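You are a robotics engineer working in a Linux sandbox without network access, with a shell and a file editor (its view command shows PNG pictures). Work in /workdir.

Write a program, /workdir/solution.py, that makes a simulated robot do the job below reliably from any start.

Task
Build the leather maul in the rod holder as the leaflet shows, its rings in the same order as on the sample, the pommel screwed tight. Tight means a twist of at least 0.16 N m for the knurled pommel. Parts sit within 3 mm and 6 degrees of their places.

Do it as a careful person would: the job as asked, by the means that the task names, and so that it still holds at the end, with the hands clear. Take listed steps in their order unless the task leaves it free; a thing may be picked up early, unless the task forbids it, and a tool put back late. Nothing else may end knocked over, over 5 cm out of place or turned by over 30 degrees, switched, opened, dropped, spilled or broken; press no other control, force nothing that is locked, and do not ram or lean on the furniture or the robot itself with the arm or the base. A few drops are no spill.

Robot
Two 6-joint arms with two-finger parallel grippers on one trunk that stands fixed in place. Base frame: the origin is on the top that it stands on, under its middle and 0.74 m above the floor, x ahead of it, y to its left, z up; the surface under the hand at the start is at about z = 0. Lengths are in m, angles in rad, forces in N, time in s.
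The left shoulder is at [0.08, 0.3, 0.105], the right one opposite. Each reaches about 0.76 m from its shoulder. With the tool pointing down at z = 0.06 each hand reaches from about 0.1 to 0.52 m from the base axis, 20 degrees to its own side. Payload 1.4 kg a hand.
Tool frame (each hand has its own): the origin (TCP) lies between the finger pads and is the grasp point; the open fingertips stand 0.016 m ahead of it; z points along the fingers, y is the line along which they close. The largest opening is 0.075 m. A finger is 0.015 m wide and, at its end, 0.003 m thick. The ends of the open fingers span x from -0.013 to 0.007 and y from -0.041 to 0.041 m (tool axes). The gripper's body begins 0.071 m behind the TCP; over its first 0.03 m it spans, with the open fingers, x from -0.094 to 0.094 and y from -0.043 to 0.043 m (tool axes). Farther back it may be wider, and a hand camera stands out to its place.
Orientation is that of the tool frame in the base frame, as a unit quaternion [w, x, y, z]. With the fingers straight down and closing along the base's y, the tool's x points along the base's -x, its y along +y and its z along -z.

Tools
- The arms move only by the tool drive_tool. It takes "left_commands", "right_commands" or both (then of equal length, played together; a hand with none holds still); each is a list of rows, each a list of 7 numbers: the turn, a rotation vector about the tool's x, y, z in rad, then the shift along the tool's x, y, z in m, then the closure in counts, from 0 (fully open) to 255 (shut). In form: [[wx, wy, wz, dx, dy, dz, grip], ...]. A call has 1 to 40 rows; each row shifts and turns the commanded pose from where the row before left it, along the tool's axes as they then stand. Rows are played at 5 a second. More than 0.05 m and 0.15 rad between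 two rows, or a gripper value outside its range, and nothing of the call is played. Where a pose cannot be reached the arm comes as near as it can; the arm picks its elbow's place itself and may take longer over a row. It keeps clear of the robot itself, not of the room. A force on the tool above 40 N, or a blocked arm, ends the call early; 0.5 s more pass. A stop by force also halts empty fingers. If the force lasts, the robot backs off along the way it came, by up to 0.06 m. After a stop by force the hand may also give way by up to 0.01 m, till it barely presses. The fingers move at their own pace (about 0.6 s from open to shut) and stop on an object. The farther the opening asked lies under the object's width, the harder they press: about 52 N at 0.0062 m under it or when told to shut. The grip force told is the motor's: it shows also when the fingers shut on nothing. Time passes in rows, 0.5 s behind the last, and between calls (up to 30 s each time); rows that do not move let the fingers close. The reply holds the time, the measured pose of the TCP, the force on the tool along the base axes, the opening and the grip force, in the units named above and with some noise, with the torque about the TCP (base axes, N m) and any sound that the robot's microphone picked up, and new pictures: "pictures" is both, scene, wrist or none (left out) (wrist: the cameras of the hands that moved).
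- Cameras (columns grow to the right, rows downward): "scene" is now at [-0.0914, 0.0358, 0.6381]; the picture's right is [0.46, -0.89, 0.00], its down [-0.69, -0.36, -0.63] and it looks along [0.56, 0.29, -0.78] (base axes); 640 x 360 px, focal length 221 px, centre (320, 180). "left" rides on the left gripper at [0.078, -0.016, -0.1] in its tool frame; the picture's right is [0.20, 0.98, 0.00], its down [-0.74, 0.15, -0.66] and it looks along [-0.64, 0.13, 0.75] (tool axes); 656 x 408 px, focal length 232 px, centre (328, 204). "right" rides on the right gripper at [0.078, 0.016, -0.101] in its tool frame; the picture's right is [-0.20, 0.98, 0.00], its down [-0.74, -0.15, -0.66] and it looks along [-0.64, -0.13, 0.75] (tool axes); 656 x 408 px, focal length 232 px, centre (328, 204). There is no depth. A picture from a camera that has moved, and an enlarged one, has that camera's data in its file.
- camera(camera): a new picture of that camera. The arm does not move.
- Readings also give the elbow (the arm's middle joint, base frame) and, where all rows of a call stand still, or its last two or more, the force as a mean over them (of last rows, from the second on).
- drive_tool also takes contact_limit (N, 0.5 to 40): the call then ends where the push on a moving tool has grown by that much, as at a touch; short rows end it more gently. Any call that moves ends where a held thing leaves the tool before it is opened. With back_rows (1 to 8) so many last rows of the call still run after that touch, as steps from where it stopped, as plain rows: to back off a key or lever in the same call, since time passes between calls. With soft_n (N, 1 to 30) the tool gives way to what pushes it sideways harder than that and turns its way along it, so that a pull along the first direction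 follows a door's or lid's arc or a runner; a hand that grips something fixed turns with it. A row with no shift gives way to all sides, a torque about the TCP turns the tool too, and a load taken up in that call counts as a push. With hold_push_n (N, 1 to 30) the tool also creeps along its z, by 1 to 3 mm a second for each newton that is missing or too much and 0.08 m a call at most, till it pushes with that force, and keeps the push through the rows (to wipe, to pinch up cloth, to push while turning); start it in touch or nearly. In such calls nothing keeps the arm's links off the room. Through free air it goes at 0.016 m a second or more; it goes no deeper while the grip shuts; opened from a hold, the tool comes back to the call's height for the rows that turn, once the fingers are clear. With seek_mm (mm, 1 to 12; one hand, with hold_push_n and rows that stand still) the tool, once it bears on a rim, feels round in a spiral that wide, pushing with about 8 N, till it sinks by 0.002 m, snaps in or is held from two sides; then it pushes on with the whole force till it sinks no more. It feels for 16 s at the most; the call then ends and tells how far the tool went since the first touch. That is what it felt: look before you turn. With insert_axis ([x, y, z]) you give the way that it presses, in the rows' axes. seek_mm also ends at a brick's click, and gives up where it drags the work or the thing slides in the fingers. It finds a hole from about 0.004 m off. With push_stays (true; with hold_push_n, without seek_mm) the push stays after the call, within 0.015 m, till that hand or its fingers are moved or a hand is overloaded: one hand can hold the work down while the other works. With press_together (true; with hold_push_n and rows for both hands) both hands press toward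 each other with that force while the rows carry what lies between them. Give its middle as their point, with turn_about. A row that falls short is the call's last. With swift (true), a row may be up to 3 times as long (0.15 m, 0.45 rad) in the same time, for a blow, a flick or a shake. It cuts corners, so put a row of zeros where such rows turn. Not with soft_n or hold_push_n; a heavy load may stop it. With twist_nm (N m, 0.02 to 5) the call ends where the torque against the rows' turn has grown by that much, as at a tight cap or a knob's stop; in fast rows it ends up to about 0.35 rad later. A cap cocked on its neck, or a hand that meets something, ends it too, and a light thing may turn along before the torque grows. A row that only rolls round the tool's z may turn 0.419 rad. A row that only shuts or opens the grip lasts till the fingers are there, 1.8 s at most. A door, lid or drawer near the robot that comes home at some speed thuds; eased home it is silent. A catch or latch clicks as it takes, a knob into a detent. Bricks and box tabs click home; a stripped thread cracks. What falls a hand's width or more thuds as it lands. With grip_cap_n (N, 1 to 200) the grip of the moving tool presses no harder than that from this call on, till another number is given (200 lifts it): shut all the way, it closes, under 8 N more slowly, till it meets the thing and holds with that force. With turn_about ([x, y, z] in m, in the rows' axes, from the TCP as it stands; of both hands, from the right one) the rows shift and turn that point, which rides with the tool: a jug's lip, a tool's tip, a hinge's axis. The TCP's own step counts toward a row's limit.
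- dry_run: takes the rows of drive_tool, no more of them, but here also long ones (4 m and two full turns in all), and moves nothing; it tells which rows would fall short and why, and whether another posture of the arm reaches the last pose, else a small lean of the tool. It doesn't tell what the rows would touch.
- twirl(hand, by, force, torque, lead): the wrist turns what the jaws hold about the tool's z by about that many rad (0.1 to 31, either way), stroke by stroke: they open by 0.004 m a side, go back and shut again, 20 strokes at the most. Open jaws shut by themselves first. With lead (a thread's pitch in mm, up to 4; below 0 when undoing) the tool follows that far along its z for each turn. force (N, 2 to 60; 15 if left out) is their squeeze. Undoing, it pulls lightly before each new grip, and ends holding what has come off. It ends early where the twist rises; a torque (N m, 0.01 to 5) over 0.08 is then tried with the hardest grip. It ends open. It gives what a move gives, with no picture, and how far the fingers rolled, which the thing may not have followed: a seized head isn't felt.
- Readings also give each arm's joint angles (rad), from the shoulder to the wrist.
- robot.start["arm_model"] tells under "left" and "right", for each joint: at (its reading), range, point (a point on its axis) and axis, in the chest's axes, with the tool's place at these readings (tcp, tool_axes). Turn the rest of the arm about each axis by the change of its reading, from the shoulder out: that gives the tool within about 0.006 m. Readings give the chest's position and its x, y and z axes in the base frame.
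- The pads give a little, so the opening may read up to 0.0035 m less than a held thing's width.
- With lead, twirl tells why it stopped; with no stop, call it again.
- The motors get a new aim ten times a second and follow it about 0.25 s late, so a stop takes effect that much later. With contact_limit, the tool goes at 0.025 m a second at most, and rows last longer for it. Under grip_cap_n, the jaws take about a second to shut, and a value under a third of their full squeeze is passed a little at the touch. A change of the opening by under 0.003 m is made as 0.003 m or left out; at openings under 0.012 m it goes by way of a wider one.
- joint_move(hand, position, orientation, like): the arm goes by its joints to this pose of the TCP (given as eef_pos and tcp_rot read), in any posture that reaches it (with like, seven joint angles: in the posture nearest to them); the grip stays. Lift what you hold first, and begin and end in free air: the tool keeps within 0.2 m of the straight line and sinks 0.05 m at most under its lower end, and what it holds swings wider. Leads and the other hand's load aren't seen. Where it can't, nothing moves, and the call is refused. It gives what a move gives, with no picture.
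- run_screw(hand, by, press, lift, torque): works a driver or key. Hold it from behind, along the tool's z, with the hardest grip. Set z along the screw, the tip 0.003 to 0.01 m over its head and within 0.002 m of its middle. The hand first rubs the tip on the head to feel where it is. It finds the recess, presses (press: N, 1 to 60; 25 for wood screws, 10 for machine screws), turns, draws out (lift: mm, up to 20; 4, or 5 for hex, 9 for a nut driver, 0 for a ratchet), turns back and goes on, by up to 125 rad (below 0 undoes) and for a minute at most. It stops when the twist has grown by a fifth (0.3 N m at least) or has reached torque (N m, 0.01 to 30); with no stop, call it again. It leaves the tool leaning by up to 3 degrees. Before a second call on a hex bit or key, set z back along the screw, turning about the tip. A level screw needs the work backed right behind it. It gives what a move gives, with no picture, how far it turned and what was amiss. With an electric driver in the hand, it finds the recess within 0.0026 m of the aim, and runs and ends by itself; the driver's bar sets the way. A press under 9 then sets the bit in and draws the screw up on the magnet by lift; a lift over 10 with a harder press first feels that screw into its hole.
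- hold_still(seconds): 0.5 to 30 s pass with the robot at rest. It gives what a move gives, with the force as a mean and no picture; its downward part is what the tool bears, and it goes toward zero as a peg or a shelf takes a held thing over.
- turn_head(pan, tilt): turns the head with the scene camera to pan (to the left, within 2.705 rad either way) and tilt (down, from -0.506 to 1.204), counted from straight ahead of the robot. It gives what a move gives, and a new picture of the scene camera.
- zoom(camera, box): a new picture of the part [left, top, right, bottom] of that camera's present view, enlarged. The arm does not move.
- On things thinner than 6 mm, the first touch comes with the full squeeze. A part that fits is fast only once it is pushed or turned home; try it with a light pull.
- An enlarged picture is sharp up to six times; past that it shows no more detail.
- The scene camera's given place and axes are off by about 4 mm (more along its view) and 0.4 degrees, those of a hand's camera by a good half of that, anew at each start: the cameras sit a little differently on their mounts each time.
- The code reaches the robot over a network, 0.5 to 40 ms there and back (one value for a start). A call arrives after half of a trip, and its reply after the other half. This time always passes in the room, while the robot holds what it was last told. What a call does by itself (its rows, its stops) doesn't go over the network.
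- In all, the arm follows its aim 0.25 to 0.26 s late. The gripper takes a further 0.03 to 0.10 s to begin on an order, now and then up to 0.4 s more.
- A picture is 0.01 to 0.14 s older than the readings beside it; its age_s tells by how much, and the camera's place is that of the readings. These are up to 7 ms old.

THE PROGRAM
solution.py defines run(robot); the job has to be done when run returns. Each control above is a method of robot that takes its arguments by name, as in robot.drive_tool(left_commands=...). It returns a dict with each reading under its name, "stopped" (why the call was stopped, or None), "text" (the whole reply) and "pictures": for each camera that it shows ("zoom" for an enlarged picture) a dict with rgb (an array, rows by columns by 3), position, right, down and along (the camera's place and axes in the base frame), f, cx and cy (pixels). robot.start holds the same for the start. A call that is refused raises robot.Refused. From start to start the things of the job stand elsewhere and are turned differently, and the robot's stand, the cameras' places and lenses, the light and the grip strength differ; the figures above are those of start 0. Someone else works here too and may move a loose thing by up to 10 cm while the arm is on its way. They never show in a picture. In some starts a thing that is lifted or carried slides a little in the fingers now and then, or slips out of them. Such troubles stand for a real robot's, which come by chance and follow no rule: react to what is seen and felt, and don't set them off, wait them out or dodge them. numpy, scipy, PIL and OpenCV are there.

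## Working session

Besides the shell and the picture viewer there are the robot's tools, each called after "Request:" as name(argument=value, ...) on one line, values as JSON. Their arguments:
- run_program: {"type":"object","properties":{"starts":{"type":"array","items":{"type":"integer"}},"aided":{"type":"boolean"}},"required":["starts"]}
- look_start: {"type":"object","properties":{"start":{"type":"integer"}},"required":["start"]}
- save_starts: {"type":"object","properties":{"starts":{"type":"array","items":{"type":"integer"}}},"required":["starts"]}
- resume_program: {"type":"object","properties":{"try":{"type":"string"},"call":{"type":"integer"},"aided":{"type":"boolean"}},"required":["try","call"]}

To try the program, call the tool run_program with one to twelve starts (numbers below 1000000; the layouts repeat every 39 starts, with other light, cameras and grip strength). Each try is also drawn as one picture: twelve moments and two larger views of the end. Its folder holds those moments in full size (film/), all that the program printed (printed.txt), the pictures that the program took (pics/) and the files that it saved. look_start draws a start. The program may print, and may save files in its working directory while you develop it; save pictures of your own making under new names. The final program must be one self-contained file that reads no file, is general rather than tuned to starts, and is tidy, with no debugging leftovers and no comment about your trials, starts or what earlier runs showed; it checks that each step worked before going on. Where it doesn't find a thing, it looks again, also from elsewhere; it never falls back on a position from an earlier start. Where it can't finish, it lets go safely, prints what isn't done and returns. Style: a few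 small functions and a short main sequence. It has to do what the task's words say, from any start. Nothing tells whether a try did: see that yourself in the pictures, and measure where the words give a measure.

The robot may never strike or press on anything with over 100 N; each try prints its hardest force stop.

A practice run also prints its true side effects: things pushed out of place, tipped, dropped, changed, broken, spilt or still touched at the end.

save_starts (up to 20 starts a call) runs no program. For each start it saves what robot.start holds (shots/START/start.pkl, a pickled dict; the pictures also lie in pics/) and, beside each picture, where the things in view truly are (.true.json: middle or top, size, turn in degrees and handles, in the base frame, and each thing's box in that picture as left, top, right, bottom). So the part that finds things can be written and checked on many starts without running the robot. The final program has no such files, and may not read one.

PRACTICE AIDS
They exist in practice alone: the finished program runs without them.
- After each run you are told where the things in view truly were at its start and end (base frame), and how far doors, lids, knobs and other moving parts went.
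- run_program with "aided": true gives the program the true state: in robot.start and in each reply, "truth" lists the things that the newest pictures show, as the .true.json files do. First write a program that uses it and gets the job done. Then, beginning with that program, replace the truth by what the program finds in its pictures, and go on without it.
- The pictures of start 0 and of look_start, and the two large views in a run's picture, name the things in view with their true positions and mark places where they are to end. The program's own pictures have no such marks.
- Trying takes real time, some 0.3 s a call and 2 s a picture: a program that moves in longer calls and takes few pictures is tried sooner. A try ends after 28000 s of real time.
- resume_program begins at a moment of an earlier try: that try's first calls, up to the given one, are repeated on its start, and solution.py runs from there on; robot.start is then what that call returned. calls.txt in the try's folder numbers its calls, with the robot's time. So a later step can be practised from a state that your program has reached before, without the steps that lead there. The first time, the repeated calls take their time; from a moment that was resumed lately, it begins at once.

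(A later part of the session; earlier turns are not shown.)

```bash
cd /workdir && cat src/30_arm.py src/40_survey.py
```

```text
# ---------------------------------------------------------------- the arms

JOINTS = [0, 1, 3, 4, 5, 6]
SQUARE = np.array([0, 0, 90, 90, 90, 0]) * DEG
PARKED = np.array([0, -38, 97, 6, 90, 80]) * DEG
TUCKED = np.array([0, -30, 105, 50, 90, 0]) * DEG
FRICTION = np.array([1.1, 1.2, 1.3, 2., 1.4, 1.3]) * DEG
STIFFNESS = np.array([80., 80., 80., 10., 10., 10.])
WIDEST = 75 * MM
LINK_BALLS = [[(60, 20, 40), (60, 55, 40), (78, 100, 48)],
              [(80, 160, 36), (80, 200, 32), (80, 240, 32), (80, 280, 34), (80, 320, 40), (80, 369, 56)],
              [(100, 415, 55), (150, 429, 44), (195, 429, 34), (235, 429, 32), (275, 429, 34)],
              [(325, 429, 42), (365, 405, 40), (360, 355, 40), (405, 357, 40)],
              [(325, 355, 35)]]


class Arm:
    """One arm: its kinematics, how far its joints and its base stand from their readings, and what it was last told."""

    def __init__(self, robot, hand):
        self.robot, self.hand = robot, hand
        self.offsets, self.shift, self.doubt = np.zeros(6), np.zeros(3), np.diag([2 * DEG] * 6 + [.006, .006, 0]) ** 2
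        model, chest = robot.start["arm_model"][hand], robot.start["chest position"]
        self.zero, self.range, self.axes = (np.array(model[key])[JOINTS] for key in ("at", "range", "axis"))
        self.pivots = np.array(model["point"])[JOINTS] + chest
        self.tool = Pose(np.add(model["tcp"], chest), Rotation.from_matrix(np.transpose(model["tool_axes"])).as_matrix())
        self.pivots, self.axes, self.tool, self.zero = *self.joints(SQUARE), self.forward(SQUARE), SQUARE
        self.read(robot.start)
        self.told, self.opening, self.held, self.refuge = self.pose, WIDEST, None, None
        self.view = Picture(robot.start["pictures"][hand])
        self.mount = self.pose.inverse @ self.view.pose
        fingers, quality = fit(self.view, [Fingers(self.width)], self.pose, .003)
        self.mount_error = self.pose.inverse @ fingers.p * (quality > .6)
        self.bear(self.q)

    def links(self, q):
        """Turn and shift of each link from the square posture, for one posture or many."""
        R, t, turns, shifts = np.eye(3), self.shift, [], []
        for pivot, axis, change in zip(self.pivots, unit(self.axes), (q + self.offsets - self.zero).T):
            step = turn(change[..., None] * axis)
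            R, t = R @ step, t + (R @ (pivot - step @ pivot)[..., None])[..., 0]
            turns.append(R)
            shifts.append(t)
        return np.array(turns), np.array(shifts)

    def joints(self, q):
        R, t = self.links(q)
        return np.einsum("kij,kj->ki", R, self.pivots) + t, np.einsum("kij,kj->ki", R, self.axes)

    def forward(self, q):
        R, t = self.links(q)
        return Pose(t[-1], R[-1]) @ self.tool

    def reading(self, q):
        """The tool's pose as the robot reads it in a posture."""
        return self.forward(q - self.offsets) + -self.shift

    def hand_balls(self, opening, held=None):
        """Balls (x, y, z, radius) in the tool's frame round the fingers, the gripper, the camera and what is held."""
        balls = [(x, side * (opening / 2 / MM + r - 1), 16 - back, r) for side in (-1, 1)
                 for back, r in ((3, 3), (12, 4), (26, 7), (45, 11), (65, 14)) for x in np.linspace(8 - r, 1.5 * r - 8 - 1.15 * back, 3)]
        balls += [(x, y, -83, 20) for x in (-8, -45, -78) for y in (-25, 25)]
        balls += [(-44, 0, -120, 33), (-44, 0, -160, 33), (40, 0, -122, 15), (85, -16 * np.sign(self.pivots[0, 1]), -112, 22)]
        balls = np.array(balls) * MM
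        balls[:, 3] += .06 * norm(balls[:, :3])
        for solid in held.kind.shape if held else ():
            low, high, r = solid.z[0], solid.z[-1], solid.r.max()
            small = min(r, (high - low) / 2)
            points = circle(np.arange(10) * .63) * (r - small) + np.linspace(low + small, high - small, 10)[:, None] * UP
            balls = np.vstack([balls, np.c_[held.pose @ points, np.full(10, small)]])
        return balls

    def body(self, qs, opening, held=None):
        """Middles of balls round the whole arm for some postures, their radii, and the links that they ride on."""
        arm = [(k, x * MM, self.pivots[0, 1], z * MM, (r + 2 * k) * MM) for k, link in enumerate(LINK_BALLS) for x, z, r in link]
        hand = self.hand_balls(opening, held)
        balls = np.vstack([arm, np.c_[np.full(len(hand), 5), self.tool @ hand[:, :3], hand[:, 3]]])
        links = balls[:, 0].astype(int)
        R, t = self.links(np.atleast_2d(qs))
        return np.einsum("knij,kj->nki", R[links], balls[:, 1:4]) + t[links].swapaxes(0, 1), balls[:, 4], links

    def jacobian(self, q, point):
        pivots, axes = self.joints(q)
        return np.c_[np.cross(axes, point - pivots), axes].T

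    def solve(self, pose, spare=DEG):
        """The posture for a pose of the tool, with so much to spare in the joints and some in its reach, or None."""
        base, shoulder, elbow, bend = self.pivots[:4]
        centre = np.r_[self.pivots[5, :2], self.pivots[4, 2]]
        motion = (pose + -self.shift) @ self.tool.inverse
        wrist = motion @ centre - base
        heading = np.arctan2(wrist[1], wrist[0])
        pitch, side, roll = Rotation.from_matrix(turn(-UP * heading) @ motion.R).as_euler("YXZ")
        reach = base + wrist @ turn(UP * heading) - turn([0, pitch, 0]) @ (centre - bend) - shoulder
        upper, fore, reach = (v[0] + 1j * v[2] for v in (elbow - shoulder, bend - elbow, reach))
        cosine = (abs(reach) ** 2 - abs(upper) ** 2 - abs(fore) ** 2) / (2 * abs(upper * fore))
        if abs(upper) + abs(fore) - abs(reach) < .002 + .13 * spare or cosine < -.98 or norm(wrist * FLAT) < .05:
            return None
        fold = np.angle(fore / upper) + np.arccos(min(cosine, .99))
        swing = np.angle((upper + fore * np.exp(-1j * fold)) / reach)
        signs = np.sign(self.axes[range(6), [2, 1, 1, 1, 0, 2]])
        q = SQUARE - self.offsets + signs * [heading, swing, fold, pitch - swing - fold, side, roll]
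        return q if (q > self.range[:, 0] + spare).all() and (q < self.range[:, 1] - spare).all() else None

    def bearing(self, point):
        return np.arctan2(*(point - self.pivots[0])[1::-1])

    def read(self, reply):
        w, x, y, z = reply[self.hand + "_tcp_rot"]
        self.read_pose = Pose(np.array(reply[self.hand + "_eef_pos"]), Rotation.from_quat([x, y, z, w]).as_matrix())
        self.q = np.array(reply[self.hand + "_joint angles"])[JOINTS]
        self.mend = self.forward(self.q) @ self.reading(self.q).inverse
        self.pose, self.width, self.reply = self.mend @ self.read_pose, reply[self.hand + "_gripper_width"], reply

    def learn(self, seen, true):
        """Mends the kinematics by a level thing that is seen off its true place, and gives it as it is then seen."""
        from_tool, miss = self.pose.inverse @ seen, np.r_[true.p - seen.p, np.cross(seen.axis, true.axis)[:2]]
        slopes = np.c_[self.jacobian(self.q, seen.p), np.eye(6, 3)][:5]
        trust = np.linalg.inv(slopes @ self.doubt @ slopes.T + np.diag([.006, .006, .003, DEG, DEG]) ** 2)
        if miss @ trust @ miss < 30 and true.axis[2] > .999:
            gain = self.doubt @ slopes.T @ trust
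            self.offsets, self.shift = np.split(np.r_[self.offsets, self.shift] + gain @ miss, [6])
            self.doubt -= gain @ slopes @ self.doubt
            self.read(self.reply)
        return self.pose @ from_tool

    def bear(self, q):
        """Sets how far a command has to lead each joint, either way, before it moves with its load in this posture."""
        sag = self.jacobian(q, self.forward(q).p)[2] * (self.held.kind.weight if self.held else 0) / STIFFNESS
        self.lead = np.array([sag - FRICTION, sag + FRICTION])

    def allowed(self, pose, way_out):
        """Whether the robot keeps enough room to its own body at a pose, all round it and on the way out."""
        around = [Pose(pose.p + .012 * way, turn(np.cross(UP, way) * 2 * DEG) @ pose.R) for way in circle(np.arange(4) * np.pi / 2)]
        q = self.solve(pose + way_out)
        as_read = self.reading(q) @ self.forward(q).inverse
        poses = [self.told, *map(self.reading, np.linspace(self.q, q, 9)[1:]), *(as_read @ pose for pose in around)]
        rows = [[*turn_vector(step.R).tolist(), *step.p.tolist(), 0] for step in (a.inverse @ b for a, b in zip(poses, poses[1:]))]
        return "short" not in self.robot.dry_run(**{self.hand + "_commands": rows})["text"]

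    def drive(self, poses, step=.045, **options):
        """Moves straight from pose to pose, as the robot reads them."""
        rows = []
        for pose in poses:
            shift, spin = pose.p - self.told.p, turn_vector(self.told.R.T @ pose.R)
            count = int(max(norm(shift) / step, norm(spin) / min(3.1 * step + .06, .14))) + 1
            for k in range(count):
                row = np.r_[spin, shift @ self.told.R @ turn(spin * k / count)] / count
                rows.append([*row.tolist(), round(255 * (1 - self.opening / WIDEST))])
            self.told = pose
        for first in range(0, len(rows), 40):
            self.read(self.robot.drive_tool(**{self.hand + "_commands": rows[first:first + 40]}, **options))
            reason = self.reply["stopped"] or "out of reach" in self.reply["text"] and "a pose is out of reach"
            if reason and "blocked" in reason and first + 40 >= len(rows) and norm(self.told.p - self.read_pose.p) < .035:
                self.jump(self.told)
            elif reason:
                self.jump(self.read_pose)
                raise Stopped(reason)

    def sweep(self, start, goal):
        """Postures, a row apart, on the way that is straight in the joints."""
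        R, t = (v[-1] for v in self.links(np.linspace(start, goal, 9)))
        reach = norm(np.diff(R @ self.tool.p + t, axis=0)).max() / .04
        spin = norm(turn_vector(R[1:] @ R[:-1].transpose(0, 2, 1))).max() / .13
        return list(np.linspace(start, goal, int(8 * max(reach, spin)) + 2)[1:])

    def jump(self, pose):
        """A short move after which the commanded pose is known again."""
        q, self.told = np.insert(self.q, 2, 0).tolist(), self.read_pose
        orientation = np.roll(Rotation.from_matrix(pose.R).as_quat(), 1).tolist()
        self.read(self.robot.joint_move(hand=self.hand, position=pose.p.tolist(), orientation=orientation, like=q))
        self.told = pose

    def follow(self, qs, step=.045, **options):
        """Goes through postures closely: each joint's command leads by what its load and its friction take."""
        ways = (np.diff([self.q, *qs], axis=0) / (.1 * step)).clip(-1, 1)
        leads = self.lead.mean(0) + .7 * FRICTION * ways
        commands = np.array([*(qs + leads), qs[-1] + leads[-1], qs[-1] + self.lead.mean(0)])
        self.drive([self.reading(q) for q in commands.clip(*(self.range + [.01, -.01]).T)], **options)

    def glide(self, poses, step=.012, **options):
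        """Follows straight lines from pose to pose."""
        path = [self.pose]
        for goal in poses:
            start = path[-1]
            shift, spin = goal.p - start.p, turn_vector(goal.R @ start.R.T)
            shares = np.linspace(0, 1, int(max(norm(shift), .1 * norm(spin)) / step) + 2)[1:]
            path += [Pose(start.p + share * shift, turn(share * spin) @ start.R) for share in shares]
        qs = [self.solve(pose, -5 * DEG) for pose in path]
        if any(q is None for q in qs):
            raise Trouble("a pose is out of reach")
        self.follow(np.array(qs[1:]) + self.q - qs[0], step, **options)

    def nudge(self, goal, point, slack, tries=5, step=.008):
        """Brings a point of the tool to its place at the goal, in pulses that break the joints' friction."""
        for _ in range(tries):
            miss = np.r_[goal @ point - self.pose @ point, turn_vector(goal.R @ self.pose.R.T)] / slack
            change = fewest_joints(self.jacobian(self.q, self.pose @ point) / np.c_[slack], miss)
            if abs(miss).max() < 1 or not change.any():
                return
            start, way, middle = self.q, np.sign(change), self.lead.mean(0)
            lead = np.choose(way.astype(int) + 1, [self.lead[0], middle, self.lead[1]])
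            push = change + lead + way * np.minimum(.6 * abs(change), abs(lead - middle) / 2)
            ramp = np.linspace(lead, change + lead, int(norm(goal @ point - self.pose @ point) / step) + 2)[1:-1]
            self.drive([self.reading(start + q) for q in (*ramp, push, change + middle)])
            went = self.q - start
            stuck = way * np.clip(abs(change), .004, .01)
            self.lead += [way < 0, way > 0] * np.where(abs(went) < .0008, stuck, np.clip((change - went) / 2, -.006, .006))

    def press(self, way, force, seconds, **options):
        """Creeps one way until the tool bears with a force."""
        rows = [[0, 0, 0, 0, 0, 0, round(255 * (1 - self.opening / WIDEST))]] * round(5 * seconds)
        options.update({self.hand + "_commands": rows}, hold_push_n=force, insert_axis=(way @ self.pose.R).tolist())
        self.read(self.robot.drive_tool(**options))
        self.jump(self.read_pose)

    def jaws(self, opening, **options):
        self.opening = min(opening, WIDEST)
        self.drive([self.told], **options)

    def fingers(self):
        """The fingers, as a cover."""
        return [Fingers(self.width, (self.held.pose @ (UP * self.held.kind.waist))[1] if self.held else 0)], self.pose

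    def balls(self, q):
        points, radii, _ = self.body(q, self.opening)
        return Balls(points[0][radii > .012], radii[radii > .012])

    def mended(self, picture):
        """A picture from the hand's camera, with that camera in its true place."""
        picture.pose = self.mend @ picture.pose + self.pose.R @ -self.mount_error
        return picture

    def look(self, point, zoom):
        """An enlarged picture of a point."""
        self.view.pose = self.pose @ self.mount
        return self.mended(enlarge(self.robot, self.hand, self.view, self.view.project(point), zoom))


@dataclass(eq=False)
class Balls:
    """An arm's bulk."""
    middles: np.ndarray
    radii: np.ndarray

    def distance(self, points):
        return (distance.cdist(points.reshape(-1, 3), self.middles) - self.radii).min(1).reshape(points.shape[:-1])

    def hides(self, points, eye):
        return self.distance(np.linspace(points, eye + .06 * unit(points - eye), 40)).min(0) < -.005


def fewest_joints(jacobian, miss):
    """A change of few joints that mends most of the miss."""
    damping = (.03 if abs(miss[3:]).max() < 1 else .0005) * (jacobian ** 2).sum(0)
    used = np.array(list(itertools.product((0, 1), repeat=6)))
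    parts = jacobian * used[:, None]
    changes = np.linalg.solve(parts.transpose(0, 2, 1) @ parts + np.diag(damping), (miss @ parts)[..., None])[..., 0]
    costs = norm(miss - changes @ jacobian.T) ** 2 + (used * 1e-4 + changes ** 2) @ damping
    return changes[1:][costs[1:].argmin()]


def enlarge(robot, camera, view, pixel, zoom):
    half = view.size / zoom / 2
    middle = np.clip(pixel, half, view.size - half)
    return Picture(robot.zoom(camera=camera, box=np.r_[middle - half, middle + half].tolist())["pictures"]["zoom"])



# ---------------------------------------------------------------- finding things on the bench

LEVEL = .015
PEG = .0105


def overhead(pictures):
    """A view straight down, a pixel to the mm, pieced from a wide picture and enlargements of it."""
    eye, size = pictures[0].pose.p, (1700, 800)
    view = dict(position=eye, right=[0, -1, 0], down=[-1, 0, 0], along=[0, 0, -1],
                f=(eye[2] - LEVEL) / MM, cx=(.85 - eye[1]) / MM, cy=(.75 - eye[0]) / MM)
    axes = np.transpose([view["right"], view["down"], view["along"]])

    def lens(f, cx, cy):
        return np.array([[f, 0, cx - .5], [0, f, cy - .5], [0, 0, 1]])

    def laid_flat(picture):
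        warp = lens(picture.f, *picture.centre) @ picture.pose.R.T @ axes @ np.linalg.inv(lens(view["f"], view["cx"], view["cy"]))
        margin = np.minimum.outer(*(np.bartlett(n) * n for n in picture.size[::-1]))
        layer = cv2.warpPerspective(np.dstack([picture.rgb, margin]).astype("f4"), warp, size, flags=cv2.INTER_LINEAR | cv2.WARP_INVERSE_MAP)
        layer[np.add.outer(warp[2, 1] * np.arange(size[1]), warp[2, 0] * np.arange(size[0])) < -warp[2, 2]] = 0
        return layer[..., :3], np.maximum(layer[..., 3:] - 4, 0)

    wide, weight = laid_flat(pictures[0])
    total, weight[:] = wide * 1e-3, 1e-3
    for rgb, margin in map(laid_flat, pictures[1:]):
        shown = margin[..., 0] > 0
        total[shown] += rgb[shown] * margin[shown] * wide[shown].sum(0) / (rgb[shown].sum(0) + 1)
        weight += margin
    return Picture(dict(view, rgb=total / weight))


def tint(rgb, wood):
    """Colour against the wood's, as logarithms: red to green, green to blue, and a third of the lightness."""
    return np.log((rgb + 8) / (wood + 8)) @ np.float32([[1, 0, 0], [-1, 1, 1 / 3], [0, -1, 0]])


class Scan:
    """The edges and colours in an overhead view, from which each thing is wiped once it is found."""

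    def __init__(self, view, wood):
        self.edges = [(view.grain(1) * np.exp(-k * np.pi / 4 * 1j)).real.clip(0).astype("f4") for k in range(8)]
        self.view, self.colours = view, tint(cv2.blur(view.rgb.astype("f4"), (3, 3)), wood).astype("f4")
        self.open, self.covers = (view.rgb.max(2) > 0).astype("u1"), []

    def patch(self, points):
        hull = cv2.convexHull(self.view.project(points).clip(-1e4, 1e4).astype("i4"))
        return cv2.fillConvexPoly(np.zeros_like(self.open), hull, 1)

    def wipe(self, thing):
        self.covers.append((thing.kind.shape, thing.pose))
        for solid in thing.kind.shape:
            self.open[cv2.dilate(self.patch(thing.pose @ solid.corners()), np.ones((5, 5))) > 0] = 0

    def wipe_arm(self, arm):
        points, radii, _ = arm.body(arm.q, arm.opening)
        for point, radius in zip(points[0], radii):
            if point[2] < self.view.pose.p[2] - .1:
                self.open[self.patch(point + .9 * radius * circle(np.arange(16) * .39)) > 0] = 0

    def areas(self, mask):
        """The pixels of a mask's two largest areas."""
        mask = cv2.morphologyEx(mask * self.open, cv2.MORPH_OPEN, np.ones((9, 9)))
        labels = ndimage.label(cv2.dilate(mask, np.ones((25, 25))))[0] * mask
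        return [np.argwhere(labels == k)[:, ::-1] for k in np.argsort(-np.bincount(labels[labels > 0], minlength=3))[:2]]

    def search(self, kind, attitudes, step=.004):
        """Poses all over the bench at which a kind's outline lies on edges of its colour, with their scores, the best first."""
        tinted = (kind.off_colour(self.colours) < .12).astype("u1") if kind.tints else self.open
        mask = self.open * cv2.dilate(cv2.erode(tinted, np.ones((2, 2))), np.ones((8, 8)))
        edges = np.array([cv2.dilate(way * mask, cv2.getStructuringElement(cv2.MORPH_ELLIPSE, (5, 5))) for way in self.edges])
        cells, offsets = np.mgrid[.05:.7:.2, -.7:.8:.2].transpose(1, 2, 0), np.arange(-.1, .0999, step)
        scores = np.zeros((len(attitudes), cells.shape[0], len(offsets), cells.shape[1], len(offsets)))
        for k, i, j in np.ndindex(len(attitudes), *cells.shape[:2]):
            pose = attitudes[k] + np.r_[cells[i, j], 0]
            points, along = outline(self.view, kind.shape, pose, (), border=-200)
            pixels = self.view.project((pose @ points)[:, None] + offsets[:, None] * FLAT).clip(0, self.view.size - 1).astype(int)
            ways = np.round(np.arctan2(along[:, 1], along[:, 0]) * 8 / np.pi).astype(int) % 8
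            scores[k, i, :, j] = edges[ways[:, None, None], pixels[:, :, None, 1], pixels[:, None, :, 0]].sum(0) / max(len(ways), 50)
        scores = scores.reshape(len(attitudes), len(cells) * len(offsets), -1)
        best = cv2.GaussianBlur(scores.max(0), (3, 3), .5)
        spots = np.argwhere(best == ndimage.maximum_filter(best, 7))
        return [(best[i, j], attitudes[scores[:, i, j].argmax()] + np.r_[cells[0, 0] - .1 + [i * step, j * step], 0])
                for i, j in spots[np.argsort(-best[tuple(spots.T)])[:kind.count + 4]]]

    def fixture(self, kind, guesses, spin, shift=.004):
        """The best match for a thing that stands flat on the bench."""
        pose, quality = best_match(fit(self.view, kind.shape, pose, shift * FLAT, 0, spin) for pose in guesses)
        if quality < .2:
            raise Trouble(f"the {kind.name} is not in sight")
        return Thing(kind, pose, quality=quality)


def headings(first, last, step, pose=Pose(np.zeros(3))):
    return [pose.turned(turn(UP * yaw * DEG), np.zeros(3)) for yaw in range(first, last, step)]


def box(name, low, high):
    low, high = np.array(low), np.array(high)
    return Thing(Kind(name, [Slab(*(high - low) / MM)]), Pose(np.r_[(low + high)[:2] / 2, low[2]]))


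def find_top(scan):
    """The wooden top, from its far left corner."""
    wooden = cv2.erode((norm(scan.colours * [1, 1, .3]) < .08).astype("u1"), np.ones((5, 5)))
    corner = scan.view.spot(np.array([np.argmax(wooden.mean(0) > .12), np.argmax(wooden.mean(1) > .05)]) - 2, 0)
    return box("bench", corner - [.9, 1.16, .1], corner)


def find_leaflet(scan, top):
    paper = (scan.colours[..., 2] > 0) & (scan.colours[..., 1] < -.07)
    pixels = scan.areas(cv2.dilate(paper * scan.patch(top.corners), np.ones((5, 5))))[0]
    if len(pixels) < 20000:
        raise Trouble("the leaflet is not in sight")
    left, right = (scan.view.spot(pixels[(pixels @ [side, 2]).argmax()] - [2 * side, 2], 0) for side in (-1, 1))
    R = align(np.array([0., 1., 0.]), left - right) @ turn([0, -60 * DEG, 0])
    return Thing(LEAFLET, Pose((left + right) / 2 + R[:, 0] * .152, R))


def find_mats(scan):
    for pixels in scan.areas(norm((scan.colours - [.025, -.06, -.11]) * [1, 1.2, .5]) < .055):
        if len(pixels) > 10000:
            middle = scan.view.spot((pixels.min(0) + pixels.max(0)) / 2, MAT.height) * FLAT
            guesses = [pose + middle + shift for pose in headings(-4, 5, 4) for shift in .014 * circle(np.arange(4) * np.pi / 2)]
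            yield scan.fixture(MAT, guesses, .03, .01)


def find_fixtures(scan, top):
    leaflet = find_leaflet(scan, top)
    scan.wipe(leaflet)
    holder = scan.fixture(HOLDER, [pose for _, pose in scan.search(HOLDER, headings(-45, 45, 15))], .06)
    socket = scan.fixture(Kind("socket", SOCKET), [holder.pose @ pose for pose in headings(0, 60, 30)], .02, .001)
    holder.pose.R = holder.pose.R @ turn(UP * np.pi / 2 * (np.cos(6 * turn_vector(holder.pose.R.T @ socket.pose.R)[2]) < 0))
    sample = scan.fixture(SAMPLE, [pose for _, pose in scan.search(SAMPLE, headings(0, 1, 1))], 0, .012)
    scan.wipe(sample)
    pedestal = scan.fixture(PEDESTAL, [pose + sample.pose.p for pose in headings(-45, 45, 15)], .1)
    return [holder, sample, pedestal, leaflet, *find_mats(scan)]


def ground(fixed, points):
    """The height of the bench, or of a mat or a plate, under some points."""
    return np.max([thing.kind.shape[0].height * MM * (thing.distance(points * FLAT + UP * MM) < 0)
                   for thing in fixed if thing.kind in (MAT, HOLDER, PEDESTAL)], 0)


def resting(fixed, kind, place):
    """How a round thing can rest at a place: flat, or leaning on an edge."""
    around, radius = circle(np.arange(36) * np.pi / 18), kind.shape[0].r[0]
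    heights = ground(fixed, place + radius * around)
    step, share = heights.max(), np.mean(heights > 0)
    levels = [step] * int(share > .35) + [0] * int(share < .25)
    poses = [Pose(place * FLAT + UP * (level + PEG * (kind is WASHER))) for level in levels]
    if 0 < share < .75:
        slope = np.arcsin(min(step / radius / (1 + max(np.cos(np.pi * share), 0)), .7))
        poses.append(Pose(place * FLAT + UP * radius * np.sin(slope), turn(np.cross(unit(heights @ around), UP) * slope)))
    return poses


def settle(scan, fixed, kind, guess):
    """Fits a part where a search has seen it, resting on whatever is there."""
    view, rim, fits = scan.view, UP * min(kind.height, .015), []
    pixel = view.project(guess @ rim)
    for pose in resting(fixed, kind, guess.p):
        pose += view.spot(pixel, (pose @ rim)[2]) - pose @ rim
        fits.append(fit(view, kind.shape, pose, .003 * FLAT, .12 * (pose.axis[2] < 1)))
    if max(quality for _, quality in fits) < .6:
        fits.append(fit(view, kind.shape, guess, .003 * FLAT, .15))
    pose, quality = max(fits, key=lambda pair: pair[1] + .1 * (pair[0].axis[2] == 1) - (pair[0].axis[2] < .75))
    face = pose @ (rim + circle(np.arange(24) * .26) * kind.radius * .8)
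    colour = np.median(sample(scan.colours, view.project(face)), 0)
    return Thing(kind, pose, colour, quality - max(kind.off_colour(colour) - .07, 0) * 2)


def find_round(scan, fixed, wanted):
    """The round things that lie flat or lean on an edge."""
    attitudes = [Pose(UP * .007)] + headings(0, 360, 90, Pose(UP * .007, turn([.42, 0, 0])))
    hits = [(score, kind, pose) for kind in wanted for score, pose in scan.search(kind, attitudes)]
    found = []
    for part in sorted((settle(scan, fixed, kind, pose) for score, kind, pose in hits if score > .42), key=lambda part: -part.quality):
        pixel = scan.view.project(part.middle)
        if part.quality > .33 and all(norm(scan.view.project(other.middle) - pixel) > 22 for other in found):
            found.append(part)
    return found


def lying(step):
    """Attitudes of the rod as it lies on its flange and its tip."""
    R = turn([0, np.pi / 2 + np.arctan2(.026 - .005, .226 - .015), 0])
    return headings(0, 360, step, Pose(-UP * (R @ [.026, 0, .015])[2], R))


def lying_rods(scan, fixed):
    """Matches for the rod as it lies on the bench or across the pedestal."""
    head = Kind("head", ROD.shape[1:2] + [Solid([(5, 15), (5, 70)])], STEEL)
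    across = headings(0, 360, 10, Pose(UP * (PEDESTAL.height + ROD.waist), turn([0, np.pi / 2, 0])))
    for attitudes in (lying(10), across):
        guesses = [pose for _, pose in scan.search(head, attitudes) if scan.view.shows(scan.view.project(pose.p), 30)]
        for guess, spin in itertools.product(guesses, headings(0, 60, 30)):
            pose, quality = fit(scan.view, ROD.shape, guess @ spin, .003, .06, .15, scan.covers)
            if attitudes is not across:
                yield pose, quality
            elif ground(fixed, pose @ (UP * ROD.height * .4)) == PEDESTAL.height:
                yield pose, quality + .05


def find_rod(scan, fixed):
    """The rod, standing or else lying."""
    view, fits = scan.view, []
    for _, pose in scan.search(ROD, [Pose(UP * .004)])[:3]:
        foot = view.spot(view.project(pose.p), ground(fixed, pose.p + .01 * circle(np.arange(6))).max())
        fits += [fit(view, ROD.shape, spin + foot, .003 * FLAT, .005, .1) for spin in headings(0, 60, 30)]
    if max(quality for _, quality in fits) < .5:
        fits += lying_rods(scan, fixed)
    pose, quality = best_match(fits)
    return [Thing(ROD, pose, quality=quality)] * (quality > .3)


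def photograph(robot):
    """A wide picture of the bench and enlargements of all its parts."""
    wide = Picture(robot.turn_head(pan=0., tilt=1.)["pictures"]["scene"])
    spots = np.array([(x, y, 0) for x in (.15, .46) for y in (.52, .175, -.175, -.52)])
    return [wide] + [enlarge(robot, "scene", wide, wide.project(spot), (wide.pose.inverse @ spot)[2] * 1050 / wide.f) for spot in spots]


def find_room(top, holder):
    """The walls at the bench's far and left edges, and the shelf that overhangs its right side."""
    (x, y, _), (front, middle, _) = top.corners.max(0), holder.pose.p
    return [box("back wall", (x + .01, -2, 0), (2, 2, 2)), box("left wall", (-1, y, 0), (2, 2, 2)),
            box("shelf", (front + .155, -2, .39), (2, middle - .22, 1))]


def leather(colour):
    return min(LEATHERS, key=lambda name: unlike(colour, LEATHERS[name]))


def band_colour(picture, wood, pose, height):
    """The colour of a stack of rings at some height."""
    eye = pose.inverse @ picture.pose.p
    points = circle(np.arctan2(eye[1], eye[0]) + np.linspace(-.7, .7, 15)) * RING.radius + UP * height
    return np.median(tint(sample(picture.rgb.astype("f4"), picture.project(pose @ points)), wood), 0)


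def exposure(picture, wide):
    """How much brighter an enlargement is than the picture that it is cut from."""
    pixels = np.mgrid[.1:.9:20j, .1:.9:20j].reshape(2, -1).T * picture.size
    points = picture.pose @ np.c_[pixels - picture.centre, np.full(len(pixels), picture.f)]
    return np.mean(sample(picture.rgb.astype("f4"), pixels), 0) / np.mean(sample(wide.rgb.astype("f4"), wide.project(points)), 0)


def ring_order(robot, wide, wood, pose):
    """The leathers of the sample's rings, from the bottom up."""
    picture = enlarge(robot, "scene", wide, wide.project(pose @ (UP * .17)), min(1200 / wide.f, 6))
    pose = certain(fit(picture, SAMPLE.shape, pose, leeway((pose.p - wide.pose.p) * FLAT, .012, .003) * FLAT), SAMPLE.name, .42)
    heights = SAMPLE.shape[2].z[0] + (np.arange(RING.count) + .5) * RING.height
    return [leather(band_colour(picture, wood * exposure(picture, wide), pose, height)) for height in heights]
```

```bash
cd /workdir && cat src/50_bench.py src/55_plan.py src/60_pick.py
```

```text
# ---------------------------------------------------------------- what stands where, and ways round it

HOVER = .055


class Bench:
    """Both arms and all that is known to stand round them."""

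    def __init__(self, robot):
        self.robot, self.arms = robot, [Arm(robot, hand) for hand in ("left", "right")]
        self.fixed, self.loose, self.built, self.empty, self.order = [], [], [], [], []
        self.setbacks, self.least_gap, self.random, self.sightings = 0, 0., np.random.default_rng(0), {}

    def whim(self):
        """A chance cost, so that a step that has failed is tried in another way."""
        return self.random.random() * min(self.setbacks, 3)

    @property
    def tall(self):
        return [thing for thing in self.fixed if thing.kind in (SAMPLE, LEAFLET)]

    def other(self, arm):
        return self.arms[arm is self.arms[0]]

    def park(self):
        for arm in self.arms:
            self.travel(arm, PARKED)

    def add(self, kind):
        self.built.append(Thing(kind, next_seat(self)))
        self.setbacks, self.least_gap = 0, 0.

    def survey(self):
        """Looks at the whole bench from the head, with the arms parked."""
        pictures = photograph(self.robot)
        self.wide, view = pictures[0], overhead(pictures)
        self.wood = np.median(view.rgb[550:700, 700:1000], (0, 1))
        scan = Scan(view, self.wood)
        if not self.order:
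            self.top, self.fixed = find_top(scan), []
            self.blind(scan)
            fixtures = find_fixtures(scan, self.top)
            self.holder, self.sample, self.pedestal = fixtures[:3]
            self.fixed = [self.top, *fixtures, *find_room(self.top, self.holder), *MOUNTS]
            self.order = ring_order(self.robot, self.wide, self.wood, self.sample.pose)
        self.loose = []
        for thing in self.spot(scan, [kind for kind in (*PARTS, STAND) if self.missing(kind)]):
            self.loose += [thing] * bool(self.missing(thing.kind))

    def calibrate(self, arm):
        """Shows an arm the holder from two sides, so that it learns how far its readings are off."""
        holder, things = self.holder, self.obstacles(arm, parked=True)
        aims = [pointing(arm.bearing(holder.middle) + yaw * DEG, lean * DEG) for yaw in (-20, 0, 20) for lean in (0, 15, 30, 45)]
        qs = [q for q in (arm.solve(Pose(holder.middle - R[:, 2] * .15, R), 10 * DEG) for R in aims) if q is not None]
        qs = [q for q in qs if self.gaps(arm, q, WIDEST, None, things).min() > .03 and self.gaps(arm, q, WIDEST, None, things)[:-1].min() > .05]
        for q in max(itertools.combinations(qs, 2), key=lambda pair: norm(pair[0] - pair[1]), default=qs):
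            self.travel(arm, q)
            picture = arm.look(holder.middle, 1.4)
            guesses = [holder.pose + shift for shift in (0 * UP, *.022 * circle(np.arange(4) * np.pi / 2) @ arm.pose.R.T)]
            fits = [fit(picture, HOLDER.shape + SOCKET, guess, .012, .06, .05, [arm.fingers()]) for guess in guesses]
            arm.learn(certain(best_match(fits), HOLDER.name, .45), holder.pose)

    def look_around(self, kind):
        """Looks for a kind of part with the hands' cameras, and pauses after each view."""
        for (swing, roll), arm in itertools.product(((45, -90), (0, -90), (-45, 90), (0, 90), (-60, -90), (90, 90)), self.arms):
            side = np.sign(arm.pivots[0, 1]) * DEG
            R = pointing(swing * side, 35 * DEG) @ turn(UP * roll * side)
            q = arm.solve(Pose(arm.pivots[0] * FLAT + .2 * circle(swing * side) + UP * .28, R))
            if self.gaps(arm, q, WIDEST, None, self.obstacles(arm, parked=True)).min() > .02:
                self.travel(arm, q)
                wide = Picture(self.robot.camera(camera=arm.hand)["pictures"][arm.hand])
                quarters = [enlarge(self.robot, arm.hand, wide, wide.size * k, 1.9) for k in np.ndindex(2, 2)]
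                view = overhead([arm.mended(picture) for picture in (wide, *quarters)])
                spots = np.mgrid[0:.5:.01, -.7:.7:.01, 0:1].reshape(3, -1).T
                colours = sample(view.rgb.astype("f4"), view.project(spots[(self.top.distance(spots) < MM) & (ground(self.fixed, spots) == 0)]))
                scan = Scan(view, np.median(colours[colours.min(1) > 0], 0))
                for thing in self.spot(scan, [kind]):
                    if thing.quality > .5 and all(other.distance(thing.middle) > .025 for other in self.loose if other.kind is kind):
                        self.loose.append(thing)
                yield

    def blind(self, scan):
        """Wipes what is not loose from a scan."""
        corners = self.top.corners[:4]
        scan.open &= scan.patch(np.vstack([corners, corners + [.3, 0, 0]]))
        for arm in self.arms:
            scan.wipe_arm(arm)
        for thing in MOUNTS + self.built + self.tall:
            scan.wipe(thing)

    def spot(self, scan, kinds):
        """The things of some kinds in a scan, the most certain first; less certain where a hand has found nothing."""
        self.blind(scan)
        seen = find_rod(scan, self.fixed) if ROD in kinds else []
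        for thing in (Thing(Kind("boss", HOLDER.shape[1:]), self.holder.pose), self.pedestal, *seen):
            scan.wipe(thing)
        seen += find_round(scan, self.fixed, [kind for kind in kinds if kind is not ROD])
        for thing in seen:
            thing.quality -= .2 * sum(norm(thing.middle - place) < .015 for place in self.empty)
            thing.quality *= self.top.distance(thing.middle * FLAT) < MM
        return sorted((thing for thing in seen if thing.quality > .3), key=lambda thing: -thing.quality)

    def missing(self, kind):
        return kind.count - sum(thing.kind is kind for thing in self.loose + self.built)

    def gaps(self, arm, qs, opening, held, things):
        """For some postures, how far the arm stays from each thing, and last from itself."""
        points, radii, links = arm.body(qs, opening, held)
        gaps = [(thing.distance(points[:, links > 0]) - radii[links > 0]).min(1) for thing in things]
        near, far = links < 2, links > 2
        own = norm(points[:, near, None] - points[:, None, far]) - radii[near, None] - radii[far]
        wrist = ((points[:, links == 4][:, 0] - arm.pivots[0]) * circle((np.atleast_2d(qs)[:, 0]) * arm.axes[0, 2])).sum(1)
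        return np.array(gaps + [np.minimum(own.min((1, 2)) + .005, wrist - .055)])

    def obstacles(self, arm, parked=False):
        """All that an arm must keep off, with the other arm as it stands or as it would be parked."""
        other = self.other(arm)
        return self.fixed + self.loose + self.built + [other.balls(PARKED if parked else other.q)]

    def clear(self, arm, start, goal, things):
        """Whether the way that is straight in the joints keeps a margin, which may shrink toward its ends."""
        along = np.linspace(0, span(start, goal), int(span(start, goal) / .02) + 2)
        gaps = self.gaps(arm, np.linspace(start, goal, len(along)), max(arm.opening, arm.width), arm.held, things)
        gaps[-2] -= .015
        ramps = np.minimum(gaps[:, :1] + .12 * along, gaps[:, -1:] + .12 * along[::-1])
        return (gaps >= np.minimum(ramps - .003, .025)).all()

    def route(self, arm, goal, things):
        """Postures that lead to a goal: straight, or by way of one or two others."""
        if self.clear(arm, arm.q, goal, things):
            return [goal]
        shares, pulls, spreads = self.random.random((3, 300, 1))
        qs = arm.q + shares * (goal - arm.q)
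        qs[:, 1:] += (2 * pulls - .7).clip(0, 1) * (TUCKED - qs)[:, 1:]
        qs += spreads * self.random.normal(size=qs.shape) * [.45, .5, .5, .5, .4, .5]
        qs = qs.clip(arm.range[:, 0] + .06, arm.range[:, 1] - .06)
        qs = np.vstack([arm.q, goal, PARKED, qs[self.gaps(arm, qs, max(arm.opening, arm.width), arm.held, things).min(0) > .028]])
        clear = cache(lambda i, j: i == j or self.clear(arm, qs[i], qs[j], things))
        lengths = span(arm.q, qs)[:, None] + span(qs[:, None], qs) + span(qs, goal) - .08 * np.eye(len(qs))
        for i, j in zip(*np.unravel_index(np.argsort(lengths, None), lengths.shape)):
            if clear(0, i) and clear(j, 1) and clear(i, j):
                return [qs[i], qs[j], goal]
            if clear.cache_info().misses > 1500:
                return None

    def travel(self, arm, goal):
        """Moves an arm to a posture; the other one gives way if need be."""
        if goal is None:
            raise Trouble("a pose is out of reach")
        if span(arm.q, goal) < .025:
            return
        things = self.obstacles(arm)
        crowded = self.gaps(arm, goal, WIDEST, arm.held, things[-1:])[0, 0] < .05 and span(self.other(arm).q, PARKED) > .025
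        way = None if crowded else self.route(arm, goal, things)
        for mover in (self.other(arm), arm):
            if way is None and goal is not PARKED:
                self.travel(mover, PARKED)
                way = self.route(arm, goal, self.obstacles(arm))
        if way is None:
            raise Trouble(f"the {arm.hand} arm has no free way")
        arm.bear(goal)
        arm.refuge = None
        arm.follow([q for a, b in zip([arm.q] + way, way) if span(a, b) for q in arm.sweep(a, b)])

    def reaches(self, arm, place, hold, lifts, things, step=15, spare=4 * DEG):
        """The tool's poses round a place's axis at which it holds a thing there, with their costs, the best first."""
        poses = [place @ spin @ hold.pose.inverse for spin in headings(0, 360, step)]
        ways = [(pose, [pose + UP * lift for lift in lifts] + [pose + standoff(hold.kind, pose)]) for pose in poses]
        found = [(pose, [arm.solve(stop, spare) for stop in way]) for pose, way in ways if arm.solve(way[0]) is not None]
        found = [(pose, qs) for pose, qs in found if all(q is not None for q in qs)]
        if not found:
            return []
        qs = np.array([qs for _, qs in found])
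        gaps = self.gaps(arm, qs.reshape(-1, 6), gape(hold.kind), None, things).reshape(-1, *qs.shape[:2]).min(2)
        below = [isinstance(thing, Thing) and thing.corners[:, 2].max() < place.p[2] + .002 for thing in things] + [False]
        room = gaps[~np.array(below)].min(0)
        strain = (((qs - arm.range.mean(1)) / np.ptp(arm.range, axis=1) * 2) ** 4)[..., 1:].sum(2).max(1)
        costs = strain + 2 * (1 - room / .02).clip(0) ** 2 + .2 * abs(qs[:, 0, 5])
        return sorted(((cost, pose) for cost, (pose, _), gap in zip(costs, found, gaps.min(0)) if gap > self.least_gap), key=lambda pair: pair[0])


def gape(kind):
    return min(2 * kind.waist + .026, WIDEST)


def standoff(kind, pose):
    """The way back from a pose at which the fingers are round a part."""
    return -pose.axis * .07 if kind is ROD else UP * HOVER


def span(a, b):
    """About how far the hand goes between two postures."""
    return norm((b - a) * [.45, .45, .35, .25, .2, .12])


# ---------------------------------------------------------------- choosing a hand and a grip

SEAT = .021
PROTRUSION = .066
BITES = {DISC: (2, 6), COLLAR: (0, 2), RING: (0, 3), WASHER: (-3, 0), POMMEL: (4, 8)}


def holds(kind):
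    """Ways to hold a kind of part, as its pose in the tool's frame, with their costs."""
    if kind is ROD:
        for lean, height in [*itertools.product((62, 68, 76, 86, 100, 116), (.062, .054, .07, .1)), (53, .14), (45, .155), (128, .05)]:
            R = pointing(0, lean * DEG)
            yield abs(height - .06) * 30 + abs(lean - 62) / 30, Thing(kind, Pose(UP * height - R @ [0, 0, .004], R).inverse)
        return
    for lean, bite in itertools.product((35, 29, 40, 45, 15, 0, -15, -28, -38), BITES[kind]):
        R = pointing(0, lean * DEG)
        corner = np.array([-.002 * np.sign(lean), 0, bite * MM])
        yield abs(lean - 35) / 15 + (bite != BITES[kind][0]), Thing(kind, Pose(corner - R @ FINGER[2 + (lean <= 0)], R).inverse)


def next_seat(bench):
    """Where the next part comes to rest."""
    height = SEAT + ROD.shape[1].z[-1] + sum(part.kind.height for part in bench.built[1:]) if bench.built else SEAT
    return bench.holder.pose + UP * height


def tip_of(bench):
    return Pose(bench.holder.pose.p + UP * (SEAT + ROD.height))


def plunge(bench):
    """How far down the rod a hand can bring the next part."""
    return np.clip(tip_of(bench).p[2] - next_seat(bench).p[2], .018, PROTRUSION) - .009


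def stations(bench, arm, hold, spare, step=15):
    """The tool's poses at which a held part stands in the socket or on the rod's tip."""
    things = [thing for thing in bench.obstacles(arm, parked=True) if thing not in bench.built[:1]]
    if hold.kind is ROD:
        arm.view.pose = arm.mount
        nearer = unit((hold.pose.inverse @ arm.mount.p) * FLAT) * .02
        in_sight = arm.view.shows(arm.view.project(hold.pose @ (nearer - UP * .003)))
        return bench.reaches(arm, next_seat(bench), hold, (0, HOVER), things, step, spare) if in_sight else []
    return bench.reaches(arm, tip_of(bench), hold, (0, -plunge(bench)), things, step, spare)


def cramped(bench, pose):
    return min(norm((arm.pivots[0] - pose.p) * FLAT) for arm in bench.arms) < .25


def picks(bench, parts, ways):
    """The picks (part, arm, hold, tool's pose) of some parts in some ways (cost, arm, hold), the best first."""
    found = []
    for part, (cost, arm, hold) in itertools.product(parts, ways):
        things = [thing for thing in bench.obstacles(arm, parked=True) if thing is not part]
        if norm((part.pose.p - arm.pivots[0]) * FLAT) < .75:
            cost += 3 * max(.6 - part.quality, 0) + bench.whim()
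            options = bench.reaches(arm, part.pose, hold, (.004, .025, HOVER), things)
            found += [(cost + extra + bench.whim(), part, arm, hold, pose) for extra, pose in options]
    return [pick[1:] for pick in sorted(found, key=lambda pick: pick[0])]


def allowed_picks(bench, parts, ways):
    """Those picks that the robot allows; it is asked about a few that are close to an arm's base."""
    asked = 0
    for part, arm, hold, pose in picks(bench, parts, ways):
        asked += cramped(bench, pose)
        if not cramped(bench, pose) or (asked < 20 or asked % 4 == 0) and arm.allowed(pose, standoff(part.kind, pose)):
            yield part, arm, hold, pose


def serving(bench, kind):
    """The ways (cost, arm, hold) in which a kind of part can be brought to its place."""
    least = 5 if kind is ROD else 1
    ways = [(cost, arm, hold, stations(bench, arm, hold, 7 * DEG)) for arm in bench.arms for cost, hold in holds(kind)]
    ways = [(cost + found[least - 1][0], arm, hold) for cost, arm, hold, found in ways if len(found) >= least]
    return sorted(ways, key=lambda way: way[0])


def free_poses(bench, part, attitudes, arms):
    """Poses at which a part could rest on level ground with room round it, the handiest for some arms first."""
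    others = [other for other in bench.fixed + bench.loose + bench.built if other not in (part, bench.top) and other.kind is not MAT]
    spots = np.mgrid[.12:.5:.03, -.6:.7:.03, 0:1].reshape(3, -1).T
    spots[:, 2] = ground(bench.fixed, spots)
    found = []
    for attitude in attitudes:
        points = spots[:, None] + attitude @ np.vstack([np.linspace(UP * solid.z[0], UP * solid.z[-1], 12) + solid.r.max() * circle(np.arange(12) * 2.6)
                                                        for solid in part.kind.shape])
        room = np.min([other.distance(points) for other in others], (0, 2))
        around = points[:, :, None] * FLAT + .015 * circle(np.arange(4) * np.pi / 2)
        level = np.ptp(ground(bench.fixed, around), axis=(1, 2)) == 0
        level &= (bench.top.distance(around).max((1, 2)) < MM) & (around[..., 0].min((1, 2)) > .07)
        costs = sum((norm((spots - arm.pivots[0]) * FLAT) - .36) ** 2 for arm in arms) - room.clip(0, .06) / 4
        found += [(cost, attitude + spot) for cost, spot in zip(costs[level & (room > .025)], spots[level & (room > .025)])]
    return [pose for _, pose in sorted(found, key=lambda pair: pair[0])]


def set_down(bench, part, arm, hold, then):
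    """Where to put a part so that it can be picked up in one of some ways: the part as it would be, and the tool's pose."""
    things, arms = [thing for thing in bench.obstacles(arm, parked=True) if thing is not part], {arm, *(way[1] for way in then[:1])}
    for attitudes in [headings(0, 1, 1)] + [lying(30)] * (part.kind is ROD):
        for pose in free_poses(bench, part, attitudes, arms)[:40 * len(attitudes)]:
            thing = Thing(part.kind, pose, part.colour)
            options = [pose for _, pose in bench.reaches(arm, pose, hold, (.01, HOVER), things) if not cramped(bench, pose)]
            if options and (not then or any(not cramped(bench, pick[3]) for pick in picks(bench, [thing], then[:12]))):
                return thing, options[0]


def confusion(bench, eye):
    """A cost for a view in which the sample stands behind the rod."""
    return max(1 - angle((tip_of(bench).p - eye) * FLAT, (bench.sample.pose.p - eye) * FLAT) / (15 * DEG), 0)


def watch_posture(bench, arm):
    """A posture from which an arm's camera sees the rod's tip across the other hand's line of sight."""
    tip, things, worker = tip_of(bench).p, bench.obstacles(arm), bench.other(arm)
    line, spots = unit(worker.pose.axis * FLAT), tip + .02 * circle(np.arange(4) * np.pi / 2)
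    options = []
    for swing, radius, yaw, lean in itertools.product(range(-90, 91, 15), (.2, .27, .34), (0, -25, 25, -50, 50), (55, 65)):
        heading = arm.bearing(tip) + swing * DEG
        pose = Pose(arm.pivots[0] * FLAT + radius * circle(heading) + UP * .32, pointing(heading + yaw * DEG, lean * DEG))
        eye = pose @ arm.mount
        right, down, along = eye.inverse @ tip
        in_view = abs(right) < .9 * along and .2 * along + .06 < -down < .85 * along - .04
        q = arm.solve(pose, 4 * DEG) if in_view and norm(pose.p - tip) > .14 else None
        if q is not None:
            cost = abs(unit((tip - eye.p) * FLAT) @ line) + 2 * norm(tip - eye.p) + radius + .2 * span(arm.q, q) + abs(yaw) / 300
            options.append((cost + confusion(bench, eye.p) + .3 * bench.whim(), q, eye.p))
    for _, q, eye in sorted(options, key=lambda option: option[0]):
        if bench.gaps(arm, q, WIDEST, None, things).min() > .025 and things[-1].distance(arm.forward(q).p) > .09:
            if not things[-1].hides(spots, eye).any() and bench.gaps(arm, q, WIDEST, None, things[-1:])[0, 0] > .06:
                return q


# ---------------------------------------------------------------- picking up and putting down

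def slack(across, height, tilt=.02, spin=.1):
    return np.array([across * MM, across * MM, height * MM, tilt, tilt, spin])


def mate(hold, near, place):
    """The tool's pose, close to another, at which what it holds stands at a place."""
    R = align(near.R @ hold.pose.axis, place.axis) @ near.R
    return Pose(place.p - R @ hold.pose.p, R)


def rise(arm):
    """Draws a hand up and back from where it starts, over the standing rod and under the shelf."""
    steps = [(0, .15, 5), (0, .215, 21), (0, .3, 42)] if arm.hand == "left" else [(0, .125, 25), (.05, .2, 38), (.07, .3, 45)]
    arm.drive([Pose(arm.pose.p * FLAT + [-back, 0, height], pointing(0, lean * DEG)) for back, height, lean in steps])
    arm.follow(arm.sweep(arm.q, PARKED))


def locate(bench, arm, part, shift, tilt, zoom, others=()):
    """The pose of a part as the hand's camera sees it, near the known one or one of some others."""
    if part.kind is ROD:
        picture, shape = arm.look(part.pose @ (UP * .035), zoom * .7), ROD.shape[1:]
    else:
        picture, shape = arm.look(part.middle, zoom), part.kind.shape
    covers = [arm.fingers(), *((thing.kind.shape, thing.pose) for thing in bench.tall)]
    pose, quality = best_match(fit(picture, shape, guess, shift, tilt, covers=covers) for guess in (part.pose, *others))
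    if quality < .4:
        bench.empty.append(part.middle)
        raise Trouble(f"the {part.kind.name} is not where it was")
    return pose


def way_out(bench, arm):
    """Straight up, or else first low along the rod's length and away from what it lies under or beside."""
    lift, rod = arm.pose + UP * HOVER, arm.pose @ arm.held.pose
    line = rod @ np.linspace(UP * 0, UP * ROD.height, 20)

    def room(start, shift):
        points = line + np.linspace(start, start + shift, 5)[1:, None]
        return np.min([thing.distance(points) for thing in bench.tall], (0, 2))

    if arm.held.kind is not ROD or rod.axis[2] > .7 or room(UP * 0, UP * HOVER).min() > .02:
        return [lift]
    backs = [np.cross(UP, rod.axis) * side - rod.axis * FLAT * .13 for side in (-.03, 0, .03)]
    back = max(backs, key=lambda back: room(UP * .02, back).sum())
    return [arm.pose + UP * .02, arm.pose + UP * .03 + back, lift + back]


def pick(bench, part, arm, hold, pose):
    """Finds a part with the hand's camera, grips it and lifts it."""
    away, expected = standoff(part.kind, pose), part.pose
    arm.opening = gape(part.kind)
    bench.travel(arm, arm.solve(pose + away))
    others = [] if part.kind is ROD else [pose for pose in resting(bench.fixed, part.kind, expected.p) if pose.axis @ expected.axis < .98]
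    part.pose = arm.learn(locate(bench, arm, part, leeway(UP, .008, .011), .06, 2.5, others), expected)
    above = mate(hold, pose, part.pose) + away
    if norm(part.pose.p - expected.p) > .035 or angle(part.pose.axis, expected.axis) > 12 * DEG or arm.solve(above, 0) is None:
        raise Misjudged(f"the {part.kind.name} lies otherwise than it seemed")
    arm.refuge = above
    arm.glide([arm.refuge + away * share for share in (-.15, -.6)], .02)
    part.pose = locate(bench, arm, part, .003, .03, 3.5)
    goal = mate(hold, pose, part.pose)
    arm.glide([goal + away * .33, goal + away * .1], .008)
    arm.nudge(goal + UP * .003, hold.pose @ (UP * norm(hold.pose.p)), slack(1.2, 1.5, .03), 3)
    arm.glide([goal + UP * -.003], .004)
    arm.jaws(0, grip_cap_n=part.kind.squeeze)
    check_grip(arm, part.kind)
    bench.loose.remove(part)
    arm.held, arm.refuge = Thing(part.kind, hold.pose, part.colour), None
    arm.bear(arm.q)
    arm.glide(way_out(bench, arm), .015)
    check_grip(arm, part.kind)


def check_grip(arm, kind):
    if abs(arm.width - 2 * kind.waist + .001) > .005:
        raise Trouble(f"the {kind.name} is not in the fingers")


def see_held(arm, picture, slide, covers=()):
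    """Measures how a part sits in the fingers, where it may have slid by about so much, and gives its pose."""
    kind, guess, covers = arm.held.kind, arm.pose @ arm.held.pose, [arm.fingers(), *covers]
    check_grip(arm, kind)
    if kind is ROD:
        spins, shift = headings(-30, 30, 15) if slide > .005 else headings(0, 1, 1), leeway(guess.axis, slide, min(slide, .004))
        fits = [fit(picture, kind.shape, guess @ spin, shift, min(10 * slide, .08), min(20 * slide, .12), covers) for spin in spins]
    else:
        fits = [fit(picture, kind.shape, guess, leeway(arm.pose.R[:, 1], slide / 2, slide), (.02, 30 * slide), covers=covers)]
    arm.held.pose = arm.pose.inverse @ certain(best_match(fits), f"{kind.name} in the fingers", .4)
    return arm.pose @ arm.held.pose


def inspect(arm):
    """Looks for a part in the fingers after it has been carried."""
    if arm.held.kind is ROD:
        return see_held(arm, arm.look(arm.pose @ arm.held.pose @ (UP * .01), 1.6), .02)
    return see_held(arm, arm.look(arm.pose @ arm.held.middle, 3), .005)


def release(arm):
    """Opens the fingers and draws them clear of what they held."""
    kind = arm.held.kind
    arm.jaws(gape(kind))
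    arm.held = None
    arm.bear(arm.q)
    arm.glide([arm.pose + standoff(kind, arm.pose)], .02)


def put_down(bench, arm, then=()):
    """Stands what a hand holds on a free place."""
    with suppress(Trouble):
        inspect(arm)
    found = set_down(bench, arm.held, arm, arm.held, then)
    if not found:
        raise Trouble(f"there is no place for the {arm.held.kind.name}")
    thing, pose = found
    bench.travel(arm, arm.solve(pose + UP * HOVER))
    with suppress(Trouble):
        inspect(arm)
    pose = mate(arm.held, pose, thing.pose)
    arm.glide([pose + UP * .015])
    arm.nudge(pose + UP * .013, arm.held.pose.p, slack(4, 3, .015), 2)
    arm.press(-UP, 2, 3)
    bench.loose.append(thing)
    release(arm)


def fetch(bench, parts, ways):
    """Picks up one of some parts in one of some ways, if need be after bringing it within reach. Gives the arm."""
    choice = next(allowed_picks(bench, parts, ways), None)
    if choice is None:
        bench.park()
        choice = next(allowed_picks(bench, parts, ways), None)
    if choice is None:
        relays = allowed_picks(bench, parts, [(cost, arm, hold) for arm in bench.arms for cost, hold in holds(parts[0].kind)])
        relay = next((relay for relay in itertools.islice(relays, 12) if set_down(bench, *relay[:3], ways)), None)
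        if relay:
            pick(bench, *relay)
            put_down(bench, relay[1], ways)
            choice = next(allowed_picks(bench, bench.loose[-1:], ways), None)
    if choice is None:
        bench.empty += [part.middle for part in parts if bench.least_gap]
        bench.least_gap = -.005
        raise Trouble(f"the {parts[0].kind.name} is out of reach")
    pick(bench, *choice)
    return choice[1]
```

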